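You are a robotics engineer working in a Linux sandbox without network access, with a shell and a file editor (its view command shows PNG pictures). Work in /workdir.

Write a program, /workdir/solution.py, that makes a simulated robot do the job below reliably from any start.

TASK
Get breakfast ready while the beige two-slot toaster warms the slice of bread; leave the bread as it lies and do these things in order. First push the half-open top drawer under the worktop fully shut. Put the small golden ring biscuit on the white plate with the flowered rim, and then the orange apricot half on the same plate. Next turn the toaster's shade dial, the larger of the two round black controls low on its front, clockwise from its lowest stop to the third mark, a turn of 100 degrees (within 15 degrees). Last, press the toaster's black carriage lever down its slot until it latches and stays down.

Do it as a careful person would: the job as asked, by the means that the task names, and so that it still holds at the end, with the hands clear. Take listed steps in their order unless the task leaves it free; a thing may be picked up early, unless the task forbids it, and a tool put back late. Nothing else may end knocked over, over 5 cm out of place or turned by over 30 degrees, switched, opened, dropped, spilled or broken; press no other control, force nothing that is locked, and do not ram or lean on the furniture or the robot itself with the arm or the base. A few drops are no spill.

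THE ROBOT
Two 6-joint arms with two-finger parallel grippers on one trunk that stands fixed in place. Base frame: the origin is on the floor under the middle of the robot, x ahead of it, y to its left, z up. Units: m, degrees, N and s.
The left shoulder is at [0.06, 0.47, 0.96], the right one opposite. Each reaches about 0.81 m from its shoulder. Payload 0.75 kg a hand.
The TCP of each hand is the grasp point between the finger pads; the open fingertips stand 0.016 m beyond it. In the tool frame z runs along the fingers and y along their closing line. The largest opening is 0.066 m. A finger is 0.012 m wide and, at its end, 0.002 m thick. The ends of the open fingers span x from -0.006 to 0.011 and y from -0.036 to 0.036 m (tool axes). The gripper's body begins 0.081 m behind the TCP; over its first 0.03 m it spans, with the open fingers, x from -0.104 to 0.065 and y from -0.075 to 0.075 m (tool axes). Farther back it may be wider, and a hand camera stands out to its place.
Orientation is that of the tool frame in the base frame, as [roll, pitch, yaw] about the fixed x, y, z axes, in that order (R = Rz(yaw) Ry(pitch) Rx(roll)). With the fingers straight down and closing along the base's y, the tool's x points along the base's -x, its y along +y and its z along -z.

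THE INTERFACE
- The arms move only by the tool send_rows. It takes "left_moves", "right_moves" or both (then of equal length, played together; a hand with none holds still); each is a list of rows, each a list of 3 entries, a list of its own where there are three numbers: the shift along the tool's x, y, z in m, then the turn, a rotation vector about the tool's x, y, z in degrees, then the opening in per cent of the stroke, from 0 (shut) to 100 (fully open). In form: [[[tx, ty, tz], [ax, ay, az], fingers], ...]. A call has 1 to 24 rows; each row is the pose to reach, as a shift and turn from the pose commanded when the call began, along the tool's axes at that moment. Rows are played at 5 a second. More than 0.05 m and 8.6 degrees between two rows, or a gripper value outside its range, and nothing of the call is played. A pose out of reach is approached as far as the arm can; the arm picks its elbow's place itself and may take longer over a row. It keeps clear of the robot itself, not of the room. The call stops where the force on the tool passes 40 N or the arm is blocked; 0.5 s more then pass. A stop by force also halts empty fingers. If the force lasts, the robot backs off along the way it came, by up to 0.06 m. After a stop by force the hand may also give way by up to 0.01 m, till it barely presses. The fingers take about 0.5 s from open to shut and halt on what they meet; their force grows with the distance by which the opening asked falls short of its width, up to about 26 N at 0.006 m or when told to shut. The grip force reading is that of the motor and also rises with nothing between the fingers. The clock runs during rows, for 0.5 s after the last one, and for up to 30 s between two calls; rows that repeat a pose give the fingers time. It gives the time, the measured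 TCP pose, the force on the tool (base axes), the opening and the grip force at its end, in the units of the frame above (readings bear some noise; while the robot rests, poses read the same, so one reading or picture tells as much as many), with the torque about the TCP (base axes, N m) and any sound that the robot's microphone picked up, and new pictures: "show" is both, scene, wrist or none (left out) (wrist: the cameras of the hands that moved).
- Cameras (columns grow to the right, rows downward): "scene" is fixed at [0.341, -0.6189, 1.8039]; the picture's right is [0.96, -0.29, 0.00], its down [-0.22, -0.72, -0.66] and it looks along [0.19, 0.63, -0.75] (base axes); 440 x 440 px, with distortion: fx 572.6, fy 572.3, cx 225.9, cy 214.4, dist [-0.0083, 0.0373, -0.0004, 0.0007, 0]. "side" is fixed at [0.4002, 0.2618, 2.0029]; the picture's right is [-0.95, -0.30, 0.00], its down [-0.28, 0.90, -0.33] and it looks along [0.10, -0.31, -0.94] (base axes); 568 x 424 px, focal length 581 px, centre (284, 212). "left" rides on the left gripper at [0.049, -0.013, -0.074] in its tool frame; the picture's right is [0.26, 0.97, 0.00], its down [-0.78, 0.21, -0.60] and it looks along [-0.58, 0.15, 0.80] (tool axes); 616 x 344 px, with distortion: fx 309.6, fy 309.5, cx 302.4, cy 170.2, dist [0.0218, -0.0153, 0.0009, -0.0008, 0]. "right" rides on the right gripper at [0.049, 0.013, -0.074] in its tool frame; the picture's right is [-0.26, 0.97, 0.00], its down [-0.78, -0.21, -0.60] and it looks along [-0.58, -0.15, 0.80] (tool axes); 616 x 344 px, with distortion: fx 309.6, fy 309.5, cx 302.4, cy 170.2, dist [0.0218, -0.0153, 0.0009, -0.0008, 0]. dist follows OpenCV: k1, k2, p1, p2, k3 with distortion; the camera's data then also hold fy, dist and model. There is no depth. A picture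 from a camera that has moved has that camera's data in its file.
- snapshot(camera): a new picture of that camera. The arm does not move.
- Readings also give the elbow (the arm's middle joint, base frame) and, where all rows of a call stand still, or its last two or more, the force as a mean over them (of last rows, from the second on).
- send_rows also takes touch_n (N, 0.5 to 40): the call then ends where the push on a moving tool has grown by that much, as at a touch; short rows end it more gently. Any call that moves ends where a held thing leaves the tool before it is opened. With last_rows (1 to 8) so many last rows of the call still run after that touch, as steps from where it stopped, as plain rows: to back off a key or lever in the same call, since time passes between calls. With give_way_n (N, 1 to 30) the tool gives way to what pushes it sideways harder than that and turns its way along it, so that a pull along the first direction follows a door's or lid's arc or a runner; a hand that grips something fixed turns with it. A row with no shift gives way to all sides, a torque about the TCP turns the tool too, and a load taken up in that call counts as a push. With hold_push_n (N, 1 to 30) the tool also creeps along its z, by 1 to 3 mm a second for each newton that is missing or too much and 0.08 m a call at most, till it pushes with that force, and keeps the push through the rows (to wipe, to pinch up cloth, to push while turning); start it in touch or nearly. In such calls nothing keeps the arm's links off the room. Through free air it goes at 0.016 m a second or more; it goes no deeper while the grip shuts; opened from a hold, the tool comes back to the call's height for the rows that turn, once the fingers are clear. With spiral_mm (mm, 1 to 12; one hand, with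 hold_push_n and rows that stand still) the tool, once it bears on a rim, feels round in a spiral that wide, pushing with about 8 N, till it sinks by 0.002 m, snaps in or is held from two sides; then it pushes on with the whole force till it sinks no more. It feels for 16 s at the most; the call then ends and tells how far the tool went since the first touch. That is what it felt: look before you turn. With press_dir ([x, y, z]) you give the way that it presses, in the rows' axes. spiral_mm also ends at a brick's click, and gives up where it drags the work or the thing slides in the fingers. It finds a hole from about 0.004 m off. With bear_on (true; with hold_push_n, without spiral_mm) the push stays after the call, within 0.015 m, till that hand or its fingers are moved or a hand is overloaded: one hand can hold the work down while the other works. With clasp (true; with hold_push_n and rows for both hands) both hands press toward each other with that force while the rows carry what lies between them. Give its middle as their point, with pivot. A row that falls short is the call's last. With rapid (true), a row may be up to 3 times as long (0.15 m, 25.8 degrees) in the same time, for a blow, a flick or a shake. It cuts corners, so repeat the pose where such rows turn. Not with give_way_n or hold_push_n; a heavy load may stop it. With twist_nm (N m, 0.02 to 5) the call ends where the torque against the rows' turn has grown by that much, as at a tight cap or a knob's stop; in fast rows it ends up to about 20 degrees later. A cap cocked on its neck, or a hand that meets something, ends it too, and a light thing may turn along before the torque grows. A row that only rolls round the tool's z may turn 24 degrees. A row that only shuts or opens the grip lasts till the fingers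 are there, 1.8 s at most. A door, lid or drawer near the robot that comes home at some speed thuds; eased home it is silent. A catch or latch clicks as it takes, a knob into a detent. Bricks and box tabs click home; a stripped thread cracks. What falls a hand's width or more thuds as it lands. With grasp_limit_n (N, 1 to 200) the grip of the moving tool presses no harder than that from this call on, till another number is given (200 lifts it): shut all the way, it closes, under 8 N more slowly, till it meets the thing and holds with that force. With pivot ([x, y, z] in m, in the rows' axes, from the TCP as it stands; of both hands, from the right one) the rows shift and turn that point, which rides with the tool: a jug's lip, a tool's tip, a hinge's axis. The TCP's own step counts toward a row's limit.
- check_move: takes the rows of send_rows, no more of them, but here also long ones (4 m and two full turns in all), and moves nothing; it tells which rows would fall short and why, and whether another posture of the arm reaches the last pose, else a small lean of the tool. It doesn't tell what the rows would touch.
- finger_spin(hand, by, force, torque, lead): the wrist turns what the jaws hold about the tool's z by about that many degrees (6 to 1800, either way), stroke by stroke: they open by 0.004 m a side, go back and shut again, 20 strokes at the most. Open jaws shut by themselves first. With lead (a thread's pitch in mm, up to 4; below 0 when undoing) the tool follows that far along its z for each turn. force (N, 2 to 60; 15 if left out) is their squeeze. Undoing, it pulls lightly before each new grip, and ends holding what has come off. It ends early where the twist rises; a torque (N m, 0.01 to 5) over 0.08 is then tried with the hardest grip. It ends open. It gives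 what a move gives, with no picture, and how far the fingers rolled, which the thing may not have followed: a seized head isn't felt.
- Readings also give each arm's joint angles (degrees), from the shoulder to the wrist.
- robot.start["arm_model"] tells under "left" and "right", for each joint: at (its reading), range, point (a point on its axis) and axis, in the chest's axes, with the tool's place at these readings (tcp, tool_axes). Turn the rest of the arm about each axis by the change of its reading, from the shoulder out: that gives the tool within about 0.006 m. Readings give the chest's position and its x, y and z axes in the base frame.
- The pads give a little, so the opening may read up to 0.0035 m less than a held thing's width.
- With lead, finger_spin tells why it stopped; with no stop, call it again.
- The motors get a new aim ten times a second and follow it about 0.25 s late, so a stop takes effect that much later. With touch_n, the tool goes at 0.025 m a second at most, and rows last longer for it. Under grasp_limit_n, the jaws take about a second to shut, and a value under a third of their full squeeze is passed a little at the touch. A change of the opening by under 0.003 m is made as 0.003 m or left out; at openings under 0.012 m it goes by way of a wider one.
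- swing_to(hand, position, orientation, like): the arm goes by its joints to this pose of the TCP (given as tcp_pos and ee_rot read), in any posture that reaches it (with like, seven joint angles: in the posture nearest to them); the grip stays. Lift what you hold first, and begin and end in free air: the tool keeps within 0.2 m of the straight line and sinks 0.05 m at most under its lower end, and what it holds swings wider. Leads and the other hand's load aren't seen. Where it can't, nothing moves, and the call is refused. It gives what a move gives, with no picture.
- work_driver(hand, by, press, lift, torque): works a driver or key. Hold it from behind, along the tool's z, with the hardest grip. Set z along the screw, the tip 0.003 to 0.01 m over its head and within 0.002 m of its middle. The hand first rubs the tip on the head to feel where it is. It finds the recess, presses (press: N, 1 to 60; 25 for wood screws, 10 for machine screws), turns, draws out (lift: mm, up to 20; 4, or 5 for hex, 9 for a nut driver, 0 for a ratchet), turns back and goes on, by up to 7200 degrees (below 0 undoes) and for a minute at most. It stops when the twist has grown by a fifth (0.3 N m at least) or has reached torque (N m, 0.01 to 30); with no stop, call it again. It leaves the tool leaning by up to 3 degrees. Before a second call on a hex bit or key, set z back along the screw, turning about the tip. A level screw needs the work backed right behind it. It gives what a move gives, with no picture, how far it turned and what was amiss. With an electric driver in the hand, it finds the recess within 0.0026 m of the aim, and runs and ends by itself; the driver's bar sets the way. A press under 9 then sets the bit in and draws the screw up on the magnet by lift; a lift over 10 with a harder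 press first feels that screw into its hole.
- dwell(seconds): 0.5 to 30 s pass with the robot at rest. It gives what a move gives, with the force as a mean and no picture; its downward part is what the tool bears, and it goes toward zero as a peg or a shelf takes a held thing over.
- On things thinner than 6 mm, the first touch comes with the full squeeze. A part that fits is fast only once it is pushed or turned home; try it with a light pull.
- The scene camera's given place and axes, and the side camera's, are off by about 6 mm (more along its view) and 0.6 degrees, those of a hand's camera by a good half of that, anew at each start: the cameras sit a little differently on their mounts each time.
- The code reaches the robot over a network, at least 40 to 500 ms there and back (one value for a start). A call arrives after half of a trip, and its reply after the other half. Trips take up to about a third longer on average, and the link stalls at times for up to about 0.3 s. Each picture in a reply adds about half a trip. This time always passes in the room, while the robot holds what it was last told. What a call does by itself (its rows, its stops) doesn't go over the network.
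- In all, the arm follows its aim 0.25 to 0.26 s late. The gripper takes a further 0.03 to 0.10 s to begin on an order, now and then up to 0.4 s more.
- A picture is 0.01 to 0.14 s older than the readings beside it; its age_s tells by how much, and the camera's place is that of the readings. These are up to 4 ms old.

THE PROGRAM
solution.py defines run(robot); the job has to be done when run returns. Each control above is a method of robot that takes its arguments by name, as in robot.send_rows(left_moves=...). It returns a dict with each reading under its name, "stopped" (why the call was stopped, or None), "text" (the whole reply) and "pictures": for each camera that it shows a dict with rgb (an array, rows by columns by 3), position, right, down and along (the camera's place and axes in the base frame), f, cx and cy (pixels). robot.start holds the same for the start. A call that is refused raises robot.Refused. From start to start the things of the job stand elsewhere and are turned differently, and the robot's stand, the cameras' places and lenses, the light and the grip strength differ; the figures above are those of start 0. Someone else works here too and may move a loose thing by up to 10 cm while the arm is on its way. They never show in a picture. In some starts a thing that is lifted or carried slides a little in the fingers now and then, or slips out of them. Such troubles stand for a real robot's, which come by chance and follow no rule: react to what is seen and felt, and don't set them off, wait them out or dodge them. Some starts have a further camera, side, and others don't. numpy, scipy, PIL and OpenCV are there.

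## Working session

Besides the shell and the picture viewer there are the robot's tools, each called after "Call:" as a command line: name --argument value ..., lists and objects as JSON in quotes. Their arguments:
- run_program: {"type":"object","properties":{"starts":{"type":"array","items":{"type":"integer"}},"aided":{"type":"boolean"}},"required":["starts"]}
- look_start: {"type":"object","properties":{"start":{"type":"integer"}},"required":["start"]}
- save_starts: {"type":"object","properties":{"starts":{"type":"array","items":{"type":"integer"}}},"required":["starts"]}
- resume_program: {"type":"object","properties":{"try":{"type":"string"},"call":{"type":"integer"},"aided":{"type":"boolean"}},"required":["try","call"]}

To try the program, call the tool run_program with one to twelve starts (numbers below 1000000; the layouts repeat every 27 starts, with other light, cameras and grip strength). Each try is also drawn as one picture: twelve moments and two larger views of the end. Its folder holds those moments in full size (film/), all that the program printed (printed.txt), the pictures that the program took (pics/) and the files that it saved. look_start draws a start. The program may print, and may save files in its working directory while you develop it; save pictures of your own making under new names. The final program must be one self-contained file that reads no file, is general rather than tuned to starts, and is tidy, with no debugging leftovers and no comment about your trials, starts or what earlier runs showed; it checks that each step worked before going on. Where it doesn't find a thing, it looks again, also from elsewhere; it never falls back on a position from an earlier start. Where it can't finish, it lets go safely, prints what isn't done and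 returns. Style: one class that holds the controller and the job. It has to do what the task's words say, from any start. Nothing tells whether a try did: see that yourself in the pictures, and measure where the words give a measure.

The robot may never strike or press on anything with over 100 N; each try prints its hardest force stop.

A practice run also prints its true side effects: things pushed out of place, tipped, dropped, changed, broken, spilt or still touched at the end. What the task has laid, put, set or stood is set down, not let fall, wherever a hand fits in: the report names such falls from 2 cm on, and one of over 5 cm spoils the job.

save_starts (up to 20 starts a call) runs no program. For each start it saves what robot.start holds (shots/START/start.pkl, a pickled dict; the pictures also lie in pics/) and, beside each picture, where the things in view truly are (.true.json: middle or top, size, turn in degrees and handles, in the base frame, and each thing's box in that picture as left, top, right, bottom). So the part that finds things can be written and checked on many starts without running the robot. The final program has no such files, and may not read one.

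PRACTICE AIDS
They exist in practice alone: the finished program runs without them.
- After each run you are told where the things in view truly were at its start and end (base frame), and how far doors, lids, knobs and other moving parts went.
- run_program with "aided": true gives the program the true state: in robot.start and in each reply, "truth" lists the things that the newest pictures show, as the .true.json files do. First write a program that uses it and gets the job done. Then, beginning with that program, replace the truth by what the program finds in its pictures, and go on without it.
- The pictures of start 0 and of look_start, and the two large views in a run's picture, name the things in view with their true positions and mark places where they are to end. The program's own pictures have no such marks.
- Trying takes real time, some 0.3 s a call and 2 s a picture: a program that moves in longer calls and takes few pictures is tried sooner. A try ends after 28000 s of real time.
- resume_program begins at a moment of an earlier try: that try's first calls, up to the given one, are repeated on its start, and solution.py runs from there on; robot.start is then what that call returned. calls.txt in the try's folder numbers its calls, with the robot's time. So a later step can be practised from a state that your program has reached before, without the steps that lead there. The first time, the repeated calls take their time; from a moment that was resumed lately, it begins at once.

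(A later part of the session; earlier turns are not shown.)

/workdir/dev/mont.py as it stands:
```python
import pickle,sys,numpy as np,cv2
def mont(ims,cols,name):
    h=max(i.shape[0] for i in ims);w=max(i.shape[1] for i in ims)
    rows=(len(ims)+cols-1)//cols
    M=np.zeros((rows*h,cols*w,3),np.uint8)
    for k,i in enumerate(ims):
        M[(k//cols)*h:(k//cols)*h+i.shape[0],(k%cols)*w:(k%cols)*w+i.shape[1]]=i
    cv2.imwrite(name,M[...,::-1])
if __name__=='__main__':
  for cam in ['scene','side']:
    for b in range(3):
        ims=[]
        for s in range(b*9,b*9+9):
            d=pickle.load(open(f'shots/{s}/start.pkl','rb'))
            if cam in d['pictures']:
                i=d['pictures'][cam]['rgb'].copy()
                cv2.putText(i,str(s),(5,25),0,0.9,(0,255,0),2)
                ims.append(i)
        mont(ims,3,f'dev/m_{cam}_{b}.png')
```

```bash
cd /workdir; cat > dev/summ.py <<'E'
import json,glob,pickle
for s in range(40):
    T={}
    for f in glob.glob(f'shots/{s}/pics/*.true.json'):
        for t in json.load(open(f))['things']: T[t['name']]=t
    d=pickle.load(open(f'shots/{s}/start.pkl','rb'))
    c=lambda n:T[n]['centre'][:2] if n in T else None
    print(s,len(d['pictures']),'dr',T['top right sink run drawer']['handles'][0][:2],T['top right sink run drawer']['now'],'bis',c('ring biscuit'),'pl',c('floral plate'),'ap',c('apricot half'),'dial',c('toaster browning dial'),T['toaster browning dial']['axis'][:2],d['pictures']['scene']['position'].round(2),d['pictures']['scene']['rgb'].shape[:2], set(T)-{'top right sink run drawer','ring biscuit','floral plate','apricot half','toaster browning dial','toaster lever','tongs'} or '')
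E
python3 dev/summ.py
```

```text
0 4 dr [0.487, -0.206] 0.09 bis [0.696, 0.261] pl [0.66, 0.1] ap [0.609, -0.094] dial [0.692, -0.15] [1.0, 0.0] [ 0.34 -0.62  1.8 ] (440, 440) 
1 4 dr [0.487, -0.256] 0.09 bis [0.599, 0.232] pl [0.66, 0.05] ap [0.608, -0.163] dial [0.692, -0.2] [1.0, 0.0] [ 0.35 -0.58  1.83] (440, 440) 
2 4 dr [0.487, -0.206] 0.09 bis [0.722, 0.274] pl [0.66, 0.1] ap [0.627, -0.11] dial [0.692, -0.15] [1.0, 0.0] [0.37 0.78 1.63] (440, 440) 
3 4 dr [0.487, -0.206] 0.09 bis [0.717, 0.297] pl [0.66, 0.1] ap [0.655, -0.129] dial [0.692, -0.15] [1.0, 0.0] [ 0.36 -0.56  1.85] (440, 440) 
4 4 dr [0.487, -0.206] 0.09 bis [0.661, 0.305] pl [0.652, 0.108] ap [0.627, -0.14] dial [0.692, -0.15] [1.0, 0.0] [ 0.22 -0.61  1.77] (440, 440) 
5 4 dr [0.487, -0.206] 0.09 bis [0.73, 0.248] pl [0.66, 0.1] ap [0.636, -0.072] dial [0.692, -0.15] [1.0, 0.0] [ 0.37 -0.6   1.82] (440, 440) 
6 4 dr [0.487, -0.206] 0.09 bis [0.688, 0.323] pl [0.66, 0.1] ap [0.651, -0.134] dial [0.692, -0.15] [1.0, 0.0] [ 0.03 -0.54  1.72] (440, 440) 
7 4 dr [0.487, -0.206] 0.09 bis [0.675, 0.249] pl [0.66, 0.1] ap [0.614, -0.105] dial [0.692, -0.15] [1.0, 0.0] [ 0.24 -0.84  2.05] (440, 440) 
8 4 dr [0.487, -0.256] 0.09 bis [0.671, 0.229] pl [0.66, 0.05] ap [0.612, -0.096] dial [0.692, -0.2] [1.0, 0.0] [ 0.37 -0.62  1.8 ] (440, 440) 
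9 4 dr [0.487, -0.206] 0.09 bis [0.601, 0.28] pl [0.66, 0.1] ap [0.599, -0.073] dial [0.692, -0.15] [1.0, 0.0] [ 0.18 -0.8   2.07] (440, 440) 
10 4 dr [0.487, -0.206] 0.09 bis [0.646, 0.279] pl [0.66, 0.1] ap [0.607, -0.154] dial [0.692, -0.15] [1.0, 0.0] [ 0.15 -0.6   1.74] (440, 440) 
11 4 dr [0.487, -0.206] 0.09 bis [0.723, 0.308] pl [0.66, 0.1] ap [0.622, -0.087] dial [0.692, -0.15] [1.0, 0.0] [ 0.25 -0.86  2.05] (440, 440) 
12 4 dr [0.487, -0.206] 0.09 bis [0.613, 0.279] pl [0.66, 0.1] ap [0.613, -0.124] dial [0.692, -0.15] [1.0, 0.0] [ 0.23 -0.58  1.8 ] (440, 440) 
13 4 dr [0.487, -0.206] 0.09 bis [0.724, 0.292] pl [0.66, 0.1] ap [0.656, -0.108] dial [0.692, -0.15] [1.0, 0.0] [ 0.21 -0.75  2.12] (440, 440) 
14 4 dr [0.487, -0.206] 0.09 bis [0.606, 0.32] pl [0.66, 0.1] ap [0.602, -0.093] dial [0.692, -0.15] [1.0, 0.0] [0.02 0.66 2.1 ] (440, 440) 
15 4 dr [0.487, -0.206] 0.09 bis [0.635, 0.269] pl [0.66, 0.1] ap [0.613, -0.057] dial [0.692, -0.15] [1.0, 0.0] [ 0.3  -0.56  1.84] (440, 440) 
16 4 dr [0.487, -0.206] 0.09 bis [0.709, 0.264] pl [0.66, 0.1] ap [0.6, -0.112] dial [0.692, -0.15] [1.0, 0.0] [0.17 0.93 1.95] (440, 440) 
17 4 dr [0.487, -0.206] 0.09 bis [0.716, 0.329] pl [0.66, 0.1] ap [0.637, -0.138] dial [0.692, -0.15] [1.0, 0.0] [0.27 0.74 1.64] (440, 440) 
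18 4 dr [0.487, -0.206] 0.09 bis [0.676, 0.284] pl [0.66, 0.1] ap [0.612, -0.088] dial [0.692, -0.15] [1.0, 0.0] [0.5  0.71 1.74] (440, 440) 
19 4 dr [0.487, -0.206] 0.09 bis [0.679, 0.254] pl [0.66, 0.1] ap [0.656, -0.095] dial [0.692, -0.15] [1.0, 0.0] [ 0.27 -0.65  1.75] (440, 440) 
20 4 dr [0.487, -0.206] 0.09 bis [0.684, 0.327] pl [0.655, 0.118] ap [0.596, -0.088] dial [0.692, -0.15] [1.0, 0.0] [ 0.23 -0.86  2.04] (440, 440) 
21 4 dr [0.487, -0.206] 0.09 bis [0.623, 0.312] pl [0.66, 0.1] ap [0.607, -0.139] dial [0.692, -0.15] [1.0, 0.0] [0.27 0.67 1.73] (440, 440) 
22 4 dr [0.487, -0.206] 0.09 bis [0.685, 0.303] pl [0.66, 0.1] ap [0.652, -0.109] dial [0.692, -0.15] [1.0, 0.0] [ 0.28 -0.72  2.15] (440, 440) 
23 4 dr [0.487, -0.206] 0.09 bis [0.678, 0.256] pl [0.66, 0.1] ap [0.648, -0.103] dial [0.692, -0.15] [1.0, 0.0] [ 0.41 -0.61  1.82] (440, 440) 
24 4 dr [0.487, -0.206] 0.09 bis [0.714, 0.304] pl [0.66, 0.1] ap [0.622, -0.143] dial [0.692, -0.15] [1.0, 0.0] [ 0.16 -0.55  1.79] (440, 440) 
25 4 dr [0.487, -0.206] 0.09 bis [0.638, 0.257] pl [0.66, 0.1] ap [0.596, -0.129] dial [0.692, -0.15] [1.0, 0.0] [ 0.31 -0.59  1.82] (440, 440) 
26 4 dr [0.487, -0.206] 0.09 bis [0.688, 0.286] pl [0.66, 0.1] ap [0.638, -0.149] dial [0.692, -0.15] [1.0, 0.0] [0.16 0.66 1.69] (440, 440) 
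27 4 dr [0.487, -0.206] 0.09 bis [0.696, 0.261] pl [0.66, 0.1] ap [0.609, -0.094] dial [0.692, -0.15] [1.0, 0.0] [ 0.46 -0.63  1.81] (440, 440) 
28 4 dr [0.487, -0.256] 0.09 bis [0.599, 0.232] pl [0.66, 0.05] ap [0.608, -0.163] dial [0.692, -0.2] [1.0, 0.0] [ 0.43 -0.58  1.84] (440, 440) 
29 4 dr [0.487, -0.206] 0.09 bis [0.722, 0.274] pl [0.66, 0.1] ap [0.627, -0.11] dial [0.692, -0.15] [1.0, 0.0] [0.1  0.98 1.85] (440, 440) 
30 4 dr [0.487, -0.206] 0.09 bis [0.717, 0.297] pl [0.66, 0.1] ap [0.655, -0.129] dial [0.692, -0.15] [1.0, 0.0] [ 0.04 -0.7   2.09] (440, 440) 
31 4 dr [0.487, -0.206] 0.09 bis [0.661, 0.305] pl [0.652, 0.108] ap [0.627, -0.14] dial [0.692, -0.15] [1.0, 0.0] [ 0.26 -0.67  1.72] (440, 440) 
32 4 dr [0.487, -0.206] 0.09 bis [0.73, 0.248] pl [0.66, 0.1] ap [0.636, -0.072] dial [0.692, -0.15] [1.0, 0.0] [0.18 0.45 1.86] (440, 440) 
33 4 dr [0.487, -0.206] 0.09 bis [0.688, 0.323] pl [0.66, 0.1] ap [0.651, -0.134] dial [0.692, -0.15] [1.0, 0.0] [ 0.1  -0.58  1.73] (440, 440) 
34 4 dr [0.487, -0.206] 0.09 bis [0.675, 0.249] pl [0.66, 0.1] ap [0.614, -0.105] dial [0.692, -0.15] [1.0, 0.0] [ 0.41 -1.15  1.7 ] (440, 440) 
35 4 dr [0.487, -0.256] 0.09 bis [0.671, 0.229] pl [0.66, 0.05] ap [0.612, -0.096] dial [0.692, -0.2] [1.0, 0.0] [ 0.31 -0.66  1.75] (440, 440) 
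36 4 dr [0.487, -0.206] 0.09 bis [0.601, 0.28] pl [0.66, 0.1] ap [0.599, -0.073] dial [0.692, -0.15] [1.0, 0.0] [ 0.27 -0.76  2.12] (440, 440) 
37 4 dr [0.487, -0.206] 0.09 bis [0.646, 0.279] pl [0.66, 0.1] ap [0.607, -0.154] dial [0.692, -0.15] [1.0, 0.0] [ 0.37 -0.56  1.85] (440, 440) 
38 4 dr [0.487, -0.206] 0.09 bis [0.723, 0.308] pl [0.66, 0.1] ap [0.622, -0.087] dial [0.692, -0.15] [1.0, 0.0] [ 0.39 -0.65  1.78] (440, 440) 
39 4 dr [0.487, -0.206] 0.09 bis [0.613, 0.279] pl [0.66, 0.1] ap [0.613, -0.124] dial [0.692, -0.15] [1.0, 0.0] [0.3  0.72 1.69] (440, 440) 
```

View /workdir/dev/m_scene_0.png

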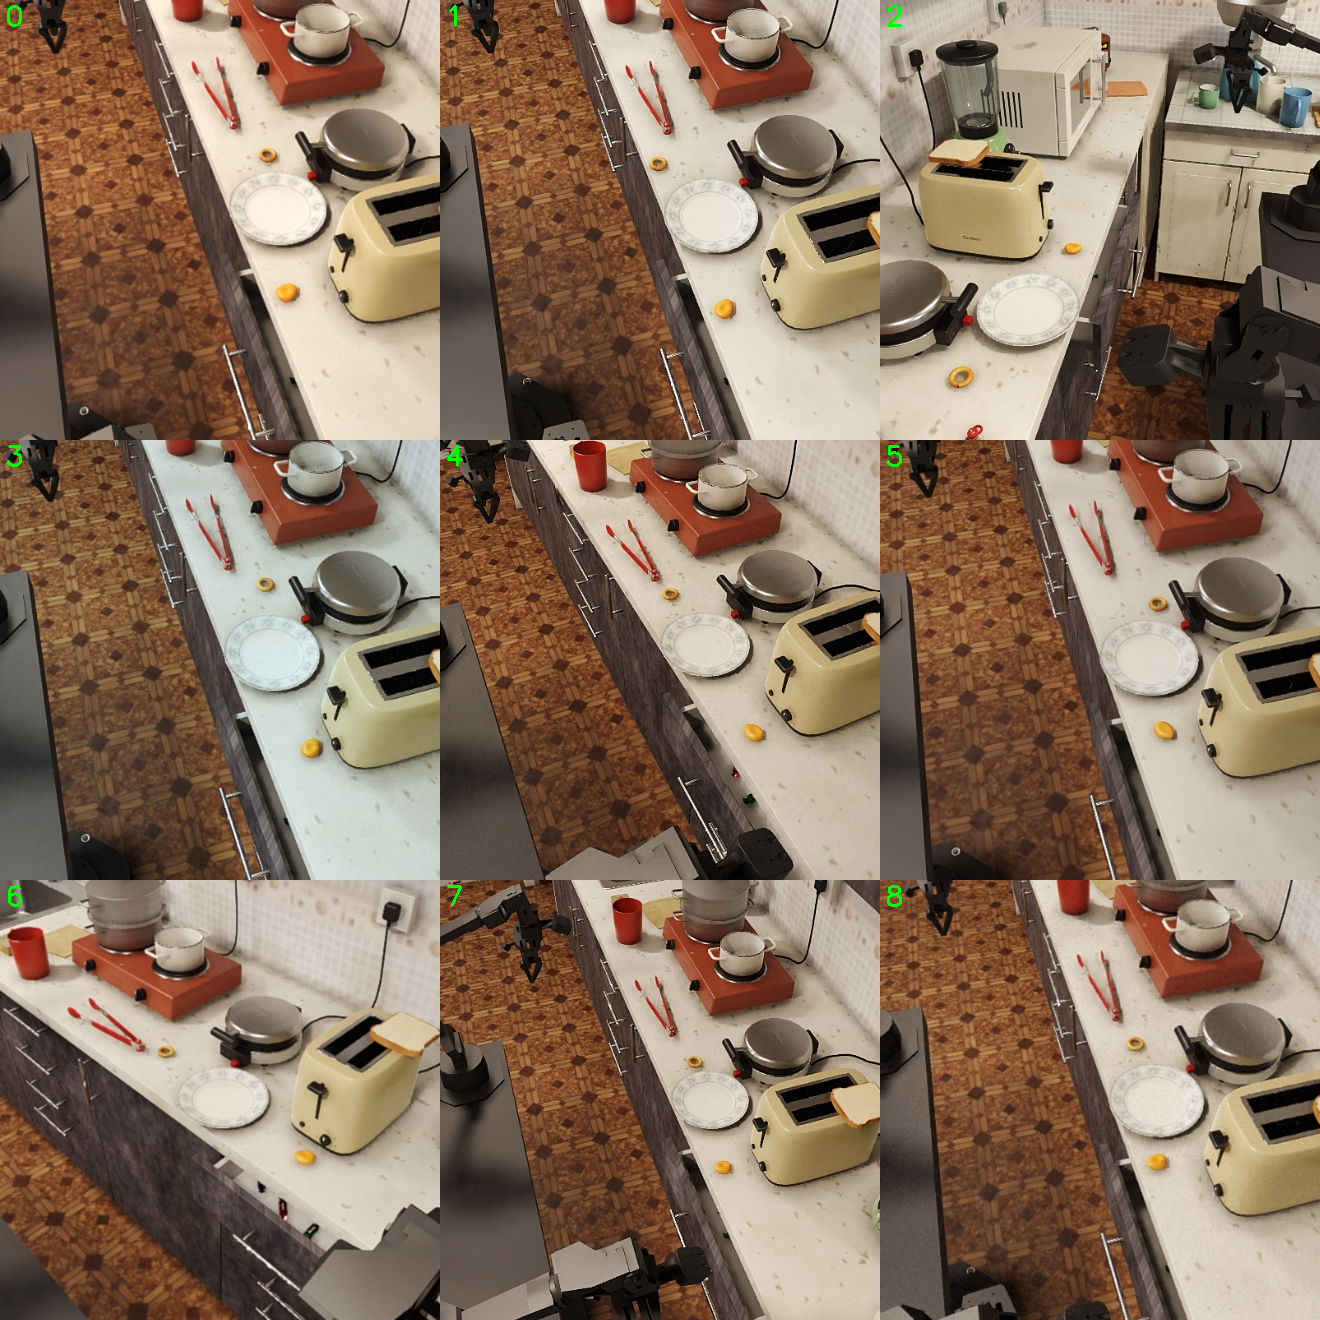

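View /workdir/dev/m_side_0.png

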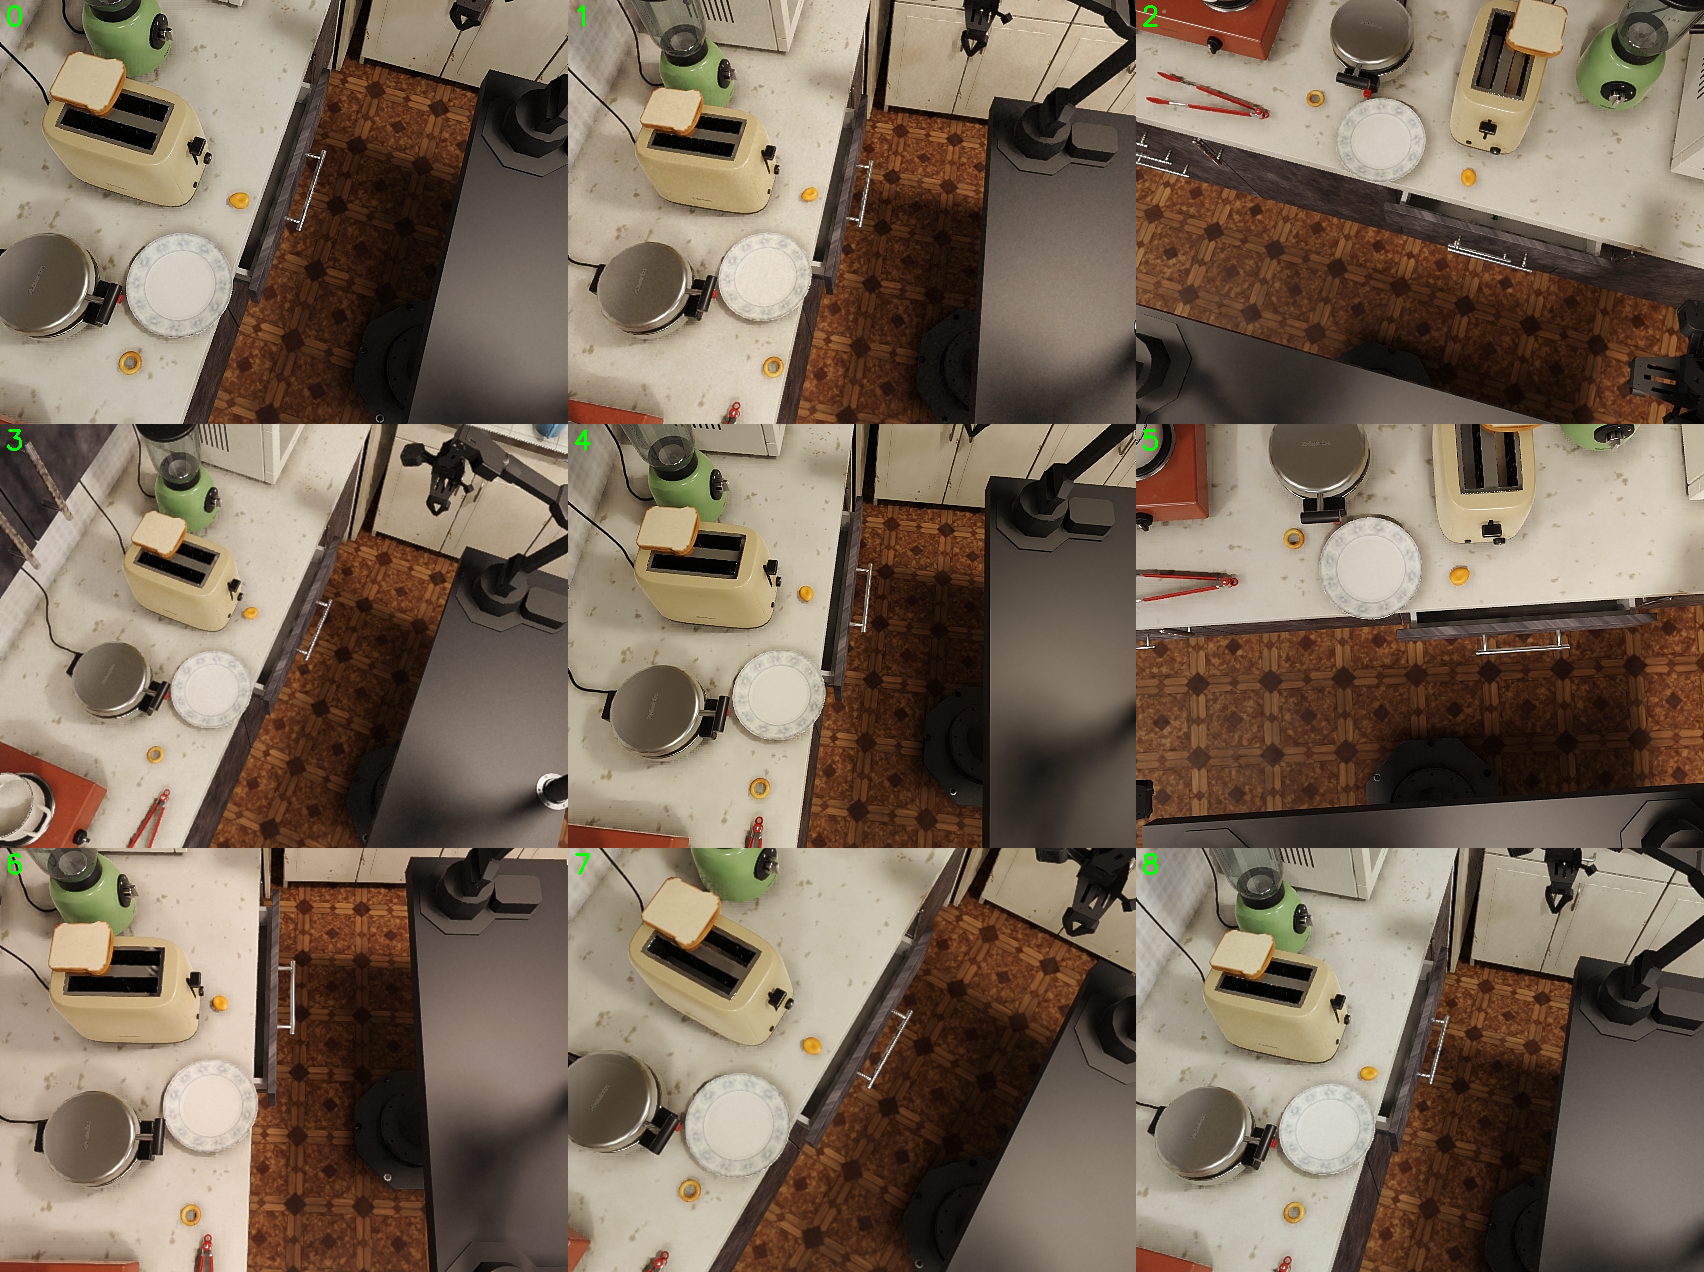

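```bash
cd /workdir; cat > dev/z.py <<'E'
import pickle,sys,numpy as np,cv2
sys.path.insert(0,'dev')
from mont import mont
def P(s,c): return pickle.load(open(f'shots/{s}/start.pkl','rb'))['pictures'][c]['rgb']
def crop(i,x0,y0,x1,y1,k,g=1.0):
    c=cv2.resize(i[y0:y1,x0:x1],None,fx=k,fy=k,interpolation=cv2.INTER_CUBIC)
    return (255*(c/255.)**g).astype(np.uint8)
mont([crop(P(2,'scene'),300,0,440,130,4,.5),crop(P(7,'scene'),0,0,140,130,4,.5),crop(P(3,'side'),380,0,520,130,4,.5),crop(P(2,'scene'),220,220,440,440,2.4,.5),crop(P(6,'scene'),270,170,380,290,4.4),crop(P(4,'scene'),0,0,140,130,4,.5)],3,'dev/a.png')
E
python3 dev/z.py
```

```text
(no output)
```

View /workdir/dev/a.png

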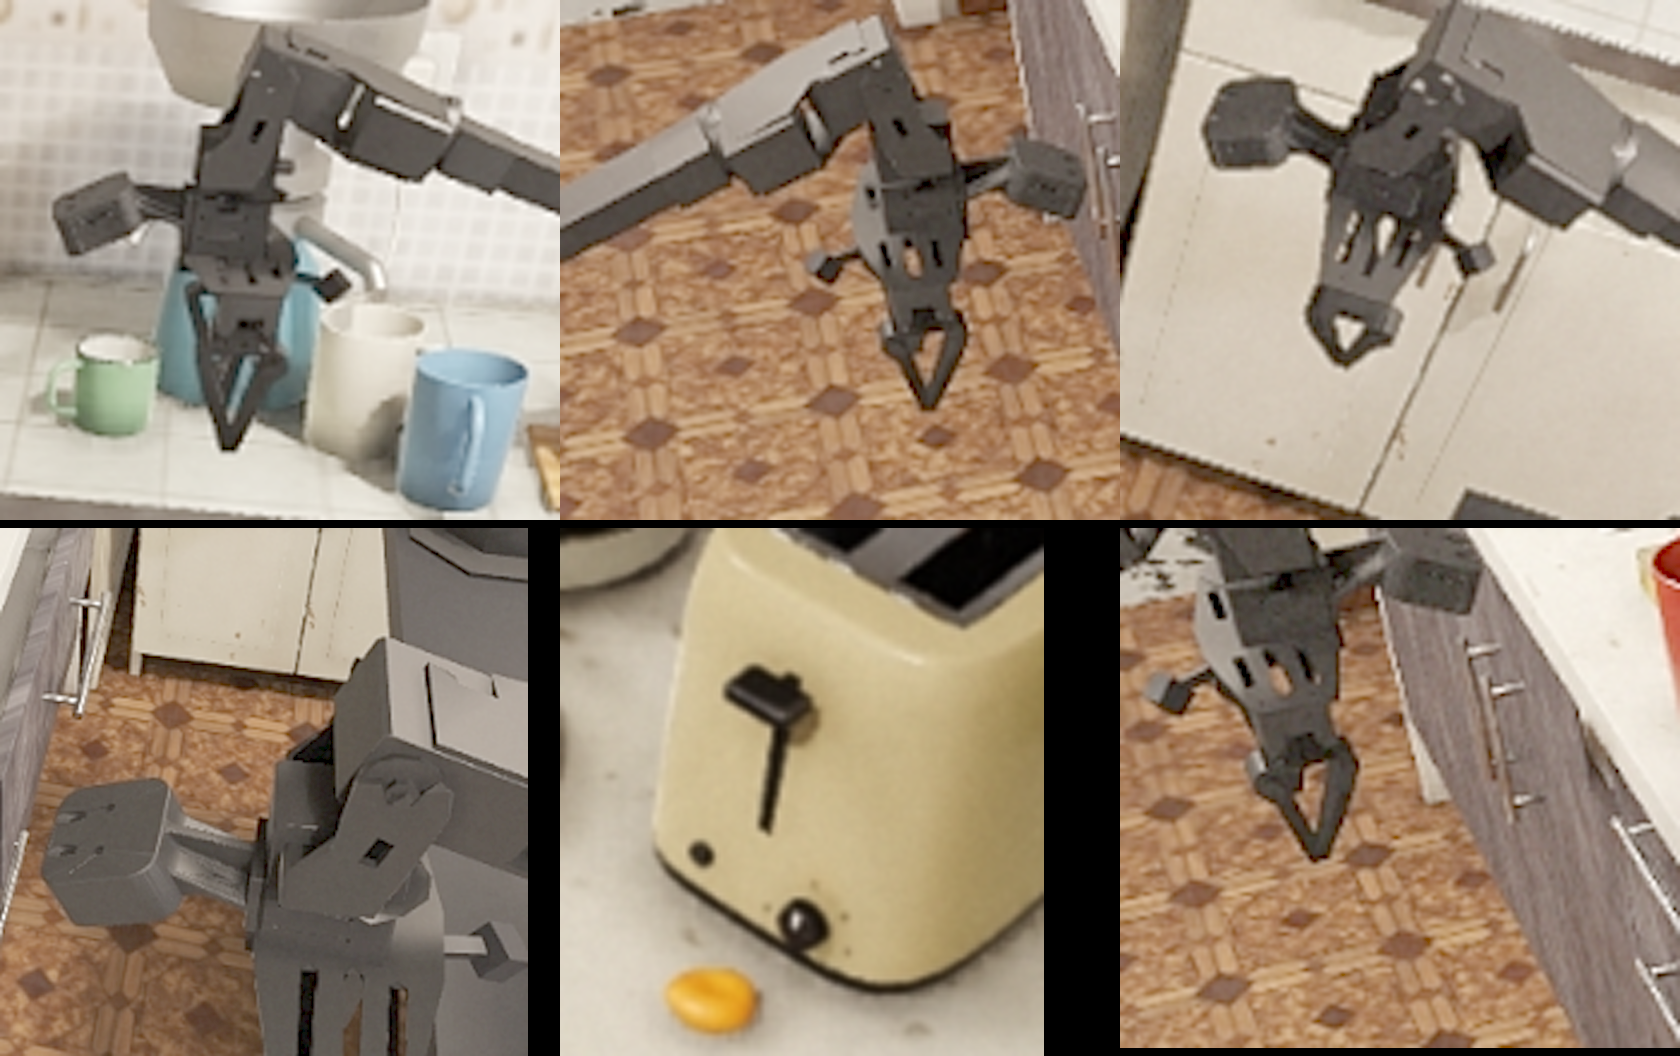

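```bash
cd /workdir; cat > dev/lib0.py <<'E'
import pickle, numpy as np, cv2
from scipy.spatial.transform import Rotation as Rot

def tool(az, tilt, roll=0.0):
    """az: heading of the fingers, tilt: from straight down, roll about the fingers."""
    return Rot.from_euler('z', az, degrees=True)*Rot.from_euler('y', 180-tilt, degrees=True)*Rot.from_euler('z', roll, degrees=True)

class Bot:
    def __init__(s, robot):
        s.r=robot; s.last=robot.start; s.log=[('start',robot.start,None)]
        s.cmd={h:s.pose(h) for h in('left','right')}
        s.grip={'left':100,'right':100}
    def pose(s,h):
        return np.array(s.last[h+'_tcp_pos']),Rot.from_euler('xyz',s.last[h+'_ee_rot'],degrees=True)
    def note(s,tag,rep,h,full=False):
        s.last=rep; s.log.append((tag,rep,(h,s.cmd[h][0].copy(),s.cmd[h][1].as_matrix())))
        p,R=s.pose(h); cp,cR=s.cmd[h]
        print(len(s.log)-1,tag,'t',rep['time'],'p',p.round(4),'dp',((p-cp)*1e3).round(1),'dr',(R*cR.inv()).as_rotvec(degrees=True).round(1),'F',rep[h+'_force'],'w',rep[h+'_gripper_width'],rep[h+'_finger_force'],'q',rep[h+'_joint angles'],rep['stopped'] or '', {k:v for k,v in rep.items() if 'sound' in k} or '')
        if full: print(rep['text'])
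    def move(s,h,p=None,R=None,grip=None,step=0.03,turn=8,hold=0,tag='move',full=False,**kw):
        p0,R0=s.cmd[h]
        p=p0 if p is None else np.array(p,float); R=R0 if R is None else R
        if grip is not None: s.grip[h]=grip
        rv=(R0.inv()*R).as_rotvec()
        n=max(1,int(np.ceil(max(np.linalg.norm(p-p0)/step,np.degrees(np.linalg.norm(rv))/turn))))
        poses=[(p0+(p-p0)*k/n,R0*Rot.from_rotvec(rv*k/n)) for k in range(1,n+1)]+[(p,R)]*hold
        return s.play(h,poses,tag,full,**kw)
    def play(s,h,poses,tag='play',full=False,**kw):
        show=kw.pop('show',None)
        while poses:
            part,poses=poses[:24],poses[24:]
            p0,R0=s.cmd[h]
            rows=[[R0.inv().apply(p-p0).tolist(),(R0.inv()*R).as_rotvec(degrees=True).tolist(),s.grip[h]] for p,R in part]
            k=dict(kw)
            if show and not poses: k['show']=show
            rep=s.r.send_rows(**{h+'_moves':rows},**k)
            s.cmd[h]=part[-1]
            s.note(tag,rep,h,full)
            if rep['stopped']:
                s.cmd[h]=s.pose(h); break
        return rep
    def snap(s,c):
        rep=s.r.snapshot(camera=c); s.log.append(('snap',rep,None)); return rep
    def save(s):
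        pickle.dump(s.log,open('log.pkl','wb'))
E
cat > dev/e1.py <<'E'
def run(robot):
    b=Bot(robot)
    try:
        print({k:v for k,v in robot.start.items() if k=='truth'})
        b.move('right',[0.50,-0.2,1.08],tool(0,45),show='both',hold=2,full=True)
        print(b.last.keys())
        b.move('right',[0.55,-0.15,1.02],tool(0,50),show='both',hold=2)
        b.move('right',[0.60,-0.15,1.0],tool(0,55),show='both',hold=2)
        b.move('right',[0.64,-0.16,0.98],tool(0,55),show='both',hold=2)
        b.move('right',[0.655,-0.16,0.965],tool(0,58),show='both',hold=2)
        b.move('right',grip=30,show='both',hold=4)
        b.move('right',grip=0,show='both',hold=4)
        b.move('right',[0.6,-0.2,1.0],tool(30,45),grip=100,show='both',hold=2)
        b.move('right',[0.5,-0.2,1.1],tool(0,10),show='both',hold=2)
        b.move('right',[0.40,-0.2,1.0],tool(0,10),show='both',hold=2)
        print(robot.snapshot(camera='side')['text'])
    finally:
        b.save()
E
cat dev/lib0.py dev/e1.py > solution.py
```

```text
(no output)
```

Call:
run_program --starts '[0]' --aided true

```text
start 0: the program ran to its end; ended at 23 s after 11 calls; force stops 0; side effects: none; picture: runs/003_start0/film.png
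truly, at the start (base frame, m): top right sink run drawer middle [0.732, -0.206, 0.778], slid to 0.09 (shut 0.0, open 0.475); ring biscuit middle [0.696, 0.261, 0.915], turned -159.0 degrees; floral plate middle [0.66, 0.1, 0.92], turned 90.0 degrees; apricot half middle [0.609, -0.094, 0.918], turned 25.0 degrees; toaster browning dial middle [0.692, -0.15, 0.948], turned to 0.0 degrees (shut 0.0, open 250.0); toaster lever middle [0.801, -0.12, 1.036], slid to -0.0 (shut 0.0, open 0.076); tongs middle [0.635, 0.506, 0.925], turned 90.0 degrees
truly, at the end (base frame, m): top right sink run drawer middle [0.732, -0.206, 0.778], slid to 0.09 (shut 0.0, open 0.475); ring biscuit middle [0.696, 0.261, 0.915], turned -159.0 degrees; floral plate middle [0.66, 0.1, 0.92], turned 90.0 degrees; apricot half middle [0.609, -0.094, 0.918], turned 25.0 degrees; toaster browning dial middle [0.692, -0.15, 0.948], turned to 0.0 degrees (shut 0.0, open 250.0); toaster lever middle [0.801, -0.12, 1.036], slid to -0.0 (shut 0.0, open 0.076); green wrapped sweet middle [0.62, -0.196, 0.766], turned 2.0 degrees; toaster cancel button middle [0.695, -0.09, 0.948], slid to -0.0 (shut 0.0, open 0.002); gold wrapped sweet middle [0.643, -0.295, 0.766], turned 106.0 degrees; blue wrapped sweet middle [0.691, -0.175, 0.766], turned -160.0 degrees; red wrapped sweet middle [0.674, -0.346, 0.766], turned 11.0 degrees; blue wrapped sweet middle [0.711, -0.29, 0.766], turned 109.0 degrees; tongs middle [0.635, 0.506, 0.925], turned 90.0 degrees; toaster middle [0.832, -0.12, 1.005], turned -90.0 degrees
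truly, parts that move: top right sink run drawer slides from 0 (shut) to 475 (open) mm: 90 at the start, 90 to 90 on the way, 90 at the end; toaster browning dial turns from 0 (shut) to 250 (open) degrees: 0 at the start, 0 to 0 on the way, 0 at the end; toaster lever slides from 0 (shut) to 76 (open) mm: -0 at the start, -0 to -0 on the way, -0 at the end; toaster cancel button slides from 0 (shut) to 2 (open) mm: -0 at the start, -0 to -0 on the way, -0 at the end; blender speed dial turns from 0 (shut) to 120 (open) degrees: 0 at the start, 0 to 0 on the way, 0 at the end; waffle iron switch slides from 0 (shut) to 14 (open) mm: -0 at the start, -0 to -0 on the way, -0 at the end; waffle iron lid turns from 0 (shut) to 102 (open) degrees: -0 at the start, -0 to -0 on the way, -0 at the end; second right sink run drawer slides from 0 (shut) to 475 (open) mm: 0 at the start, 0 to 0 on the way, 0 at the end
.0, 108.9, -0.1]
left_elbow: [0.017, 0.47, 1.2631]
right_tcp_pos: [0.4981, -0.2031, 1.0756]
right_ee_rot: [-179.1, 44.4, -179.6]
right_force: [-10.7, -10.5, -5.3]
right_mean force: [-10.85, -10.25, -4.72]
right_torque: [-0.14, 0.35, -0.23]
right_gripper_width: 0.0659
right_finger_force: 0.0
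right_joint angles: [42.0, 8.5, 0.0, 87.1, -35.7, 54.6, 55.3]
right_elbow: [0.1371, -0.4008, 1.2479]
right joints allow a turn about the tool's z of: [120.0, -230.0]
chest position: [-0.0, -0.0, 0.96]
chest axes: [[1.0, 0.0, 0.0], [0.0, 1.0, 0.0], [0.0, 0.0, 1.0]]
dict_keys(['stopped', 'text', 'time', 'left_tcp_pos', 'left_ee_rot', 'left_force', 'left_mean force', 'left_torque', 'left_gripper_width', 'left_finger_force', 'left_joint angles', 'left_elbow', 'right_tcp_pos', 'right_ee_rot', 'right_force', 'right_mean force', 'right_torque', 'right_gripper_width', 'right_finger_force', 'right_joint angles', 'right_elbow', "right joints allow a turn about the tool's z of", 'chest position', 'chest axes', 'truth', 'pictures'])
2 move t 5.6 p [ 0.5483 -0.1532  1.0147] dp [-1.7 -3.2 -5.3] dr [-0.8  0.5 -0.3] F [-12.2, -12.4, -1.1] w 0.0659 0.1 q [43.5, 22.9, 0.0, 80.3, -46.4, 47.4, 66.8]  
3 move t 7.3 p [ 0.597  -0.1507  0.9954] dp [-3.  -0.7 -4.6] dr [-0.9  0.7  0.2] F [-15.1, -11.8, -0.3] w 0.0659 0.0 q [40.5, 30.4, 0.0, 74.4, -52.5, 42.1, 69.8]  
4 move t 9.0 p [ 0.6383 -0.1614  0.976 ] dp [-1.7 -1.4 -4. ] dr [-0.8  0.6 -0. ] F [-17.4, -11.5, -1.3] w 0.0659 0.1 q [36.7, 36.9, 0.0, 67.0, -50.2, 39.9, 65.5]  
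5 move t 10.4 p [ 0.6531 -0.16    0.9603] dp [-1.9  0.  -4.7] dr [-0.7  1.   0. ] F [-17.1, -11.5, 1.5] w 0.0659 0.1 q [36.2, 40.1, 0.0, 65.8, -55.9, 37.2, 70.8]  
6 move t 12.7 p [ 0.6547 -0.1602  0.9623] dp [-0.3 -0.2 -2.7] dr [-0.4  0.2 -0.2] F [-3.5, -2.3, 3.3] w 0.0191 0.0 q [36.2, 40.1, 0.0, 65.8, -57.1, 37.0, 72.1]  
7 move t 14.8 p [ 0.6547 -0.1601  0.9615] dp [-0.3 -0.1 -3.5] dr [-0.6  0.4  0.1] F [-4.1, -2.2, 3.2] w 0.0 19.1 q [36.1, 40.1, 0.0, 65.8, -56.8, 36.9, 71.5]  
8 move t 17.1 p [ 0.6008 -0.1989  0.979 ] dp [  0.8   1.1 -21. ] dr [-1.2  2.   0.1] F [6.1, 4.5, -4.7] w 0.0655 0.0 q [25.7, 25.1, 0.0, 80.5, 5.6, 32.0, -8.1]  
9 move t 19.6 p [ 0.5014 -0.2015  1.0976] dp [ 1.4 -1.5 -2.4] dr [-0.6  0.2  0.1] F [-22.6, -16.0, -15.9] w 0.0655 0.0 q [33.6, 32.5, 0.0, 35.4, -6.1, 104.3, 31.5]  
10 move t 21.9 p [ 0.4018 -0.1998  0.9877] dp [  1.8   0.2 -12.3] dr [-1.4  1.3  0.1] F [14.2, 11.4, 4.2] w 0.0655 0.1 q [41.4, 12.1, 0.0, 88.6, -7.1, 73.8, 42.9]  
taken
```

```bash
cd /workdir; ls runs runs/003_start0 runs/003_start0/pics runs/003_start0/film; cat runs/003_start0/calls.txt; head -c 1500 runs/003_start0/printed.txt
```

```text
runs:
003_start0

runs/003_start0:
calls.txt
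film
film.png
log.pkl
pics
printed.txt
solution.py

runs/003_start0/film:
00_0s.png
01_3s.png
02_6s.png
03_7s.png
04_9s.png
05_10s.png
06_13s.png
07_15s.png
08_17s.png
09_20s.png
10_22s.png
11_23s.png

runs/003_start0/pics:
000_left.json
000_left.png
000_right.json
000_right.png
000_scene.json
000_scene.png
000_side.json
000_side.png
001_right.json
001_right.png
001_scene.json
001_scene.png
002_right.json
002_right.png
002_scene.json
002_scene.png
003_right.json
003_right.png
003_scene.json
003_scene.png
004_right.json
004_right.png
004_scene.json
004_scene.png
005_right.json
005_right.png
005_scene.json
005_scene.png
006_right.json
006_right.png
006_scene.json
006_scene.png
007_right.json
007_right.png
007_scene.json
007_scene.png
008_right.json
008_right.png
008_scene.json
008_scene.png
009_right.json
009_right.png
009_scene.json
009_scene.png
010_right.json
010_right.png
010_scene.json
010_scene.png
011_side.json
011_side.png
1 3.5 s send_rows
2 5.6 s send_rows
3 7.3 s send_rows
4 9.0 s send_rows
5 10.4 s send_rows
6 12.7 s send_rows
7 14.8 s send_rows
8 17.1 s send_rows
9 19.6 s send_rows
10 21.9 s send_rows
11 22.3 s snapshot
{'truth': [{'name': 'top right sink run drawer', 'centre': [0.732, -0.206, 0.778], 'handles': [[0.487, -0.206, 0.796]], 'moves': 'slides', 'axis': [-1.0, 0.0, 0.0], 'now': 0.09, 'shut_open': [0.0, 0.475]}, {'name': 'ring biscuit', 'centre': [0.696, 0.261, 0.915], 'size': [0.039, 0.045, 0.011], 'yaw': -159.0, 'tilt': 0, 'foot_top_z': [0.91, 0.921]}, {'name': 'floral plate', 'centre': [0.66, 0.1, 0.92], 'size': [0.2, 0.2, 0.021], 'yaw': 90.0, 'tilt': 0, 'foot_top_z': [0.91, 0.931]}, {'name': 'apricot half', 'centre': [0.609, -0.094, 0.918], 'size': [0.041, 0.035, 0.017], 'yaw': 25.0, 'tilt': 0, 'foot_top_z': [0.91, 0.927]}, {'name': 'toaster browning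 dial', 'centre': [0.692, -0.15, 0.948], 'handles': [[0.691, -0.15, 0.948]], 'moves': 'turns', 'axis': [1.0, 0.0, 0.0], 'pivot': [0.698, -0.15, 0.948], 'now': 0.0, 'shut_open': [0.0, 250.0]}, {'name': 'toaster lever', 'centre': [0.801, -0.12, 1.036], 'handles': [[0.682, -0.12, 1.073]], 'moves': 'slides', 'axis': [0.0, 0.0, -1.0], 'now': -0.0, 'shut_open': [0.0, 0.076]}, {'name': 'tongs', 'centre': [0.635, 0.506, 0.925], 'size': [0.269, 0.045, 0.03], 'yaw': 90.0, 'tilt': 0, 'foot_top_z': [0.91, 0.94], 'handles': [[0.65, 0.474, 0.925]]}]}
1 move t 3.5 p [ 0.4981 -0.2031  1.0756] dp [-1.9 -3.1 -4.4] dr [-0.6  0.6 -0.2] F [-10.7, -10.5, -5.3] w 0.0659 0.0 q [42.0, 8.5, 0.0, 87.1, -35.7, 54.6, 55.3]  
time: 3.5
left_tcp_pos: [0.3006, 0.4708, 1.1582]
left_ee_rot: [-180.0, -0.3, -179.9]
left_force: [-1.4, -1.0, -2.2]
left_mean force: [-1.5
```

View /workdir/runs/003_start0/film.png

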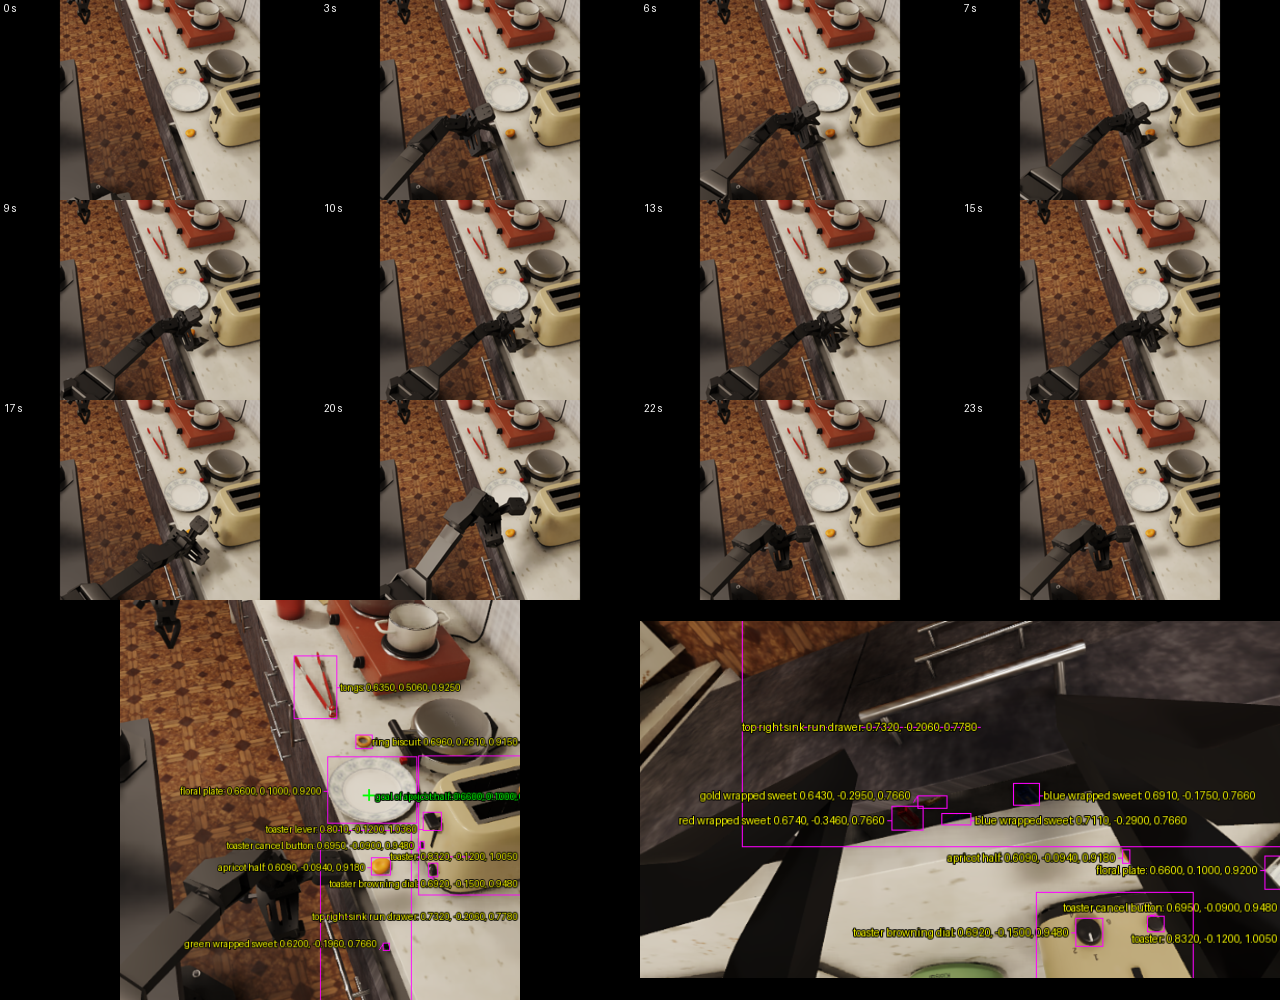

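```bash
cd /workdir; cat > dev/show.py <<'E'
import sys,glob,cv2,numpy as np
sys.path.insert(0,'/workdir/dev')
from mont import mont
# usage: show.py run cam cols scale idx...
run=glob.glob(f'/workdir/runs/{int(sys.argv[1]):03d}_*')[0]; cam=sys.argv[2]; cols=int(sys.argv[3]); k=float(sys.argv[4])
fs=sorted(glob.glob(f'{run}/pics/*_{cam}.png'))
if len(sys.argv)>5: fs=[f for f in fs if int(f.split('/')[-1][:3]) in set(map(int,sys.argv[5:]))]
ims=[]
for f in fs:
    i=cv2.imread(f)[...,::-1]
    if cam in('left','right'): i=i[::-1,::-1]
    i=cv2.resize(np.ascontiguousarray(i),None,fx=k,fy=k,interpolation=cv2.INTER_CUBIC if k>1 else cv2.INTER_AREA)
    cv2.putText(i,f.split('/')[-1][:3],(5,20),0,0.6,(0,255,0),2); ims.append(i)
mont(ims,cols,'/workdir/dev/a.png')
E
python3 dev/show.py 3 right 3 1 1 2 3 4 5 6 7 8 9
```

```text
(no output)
```

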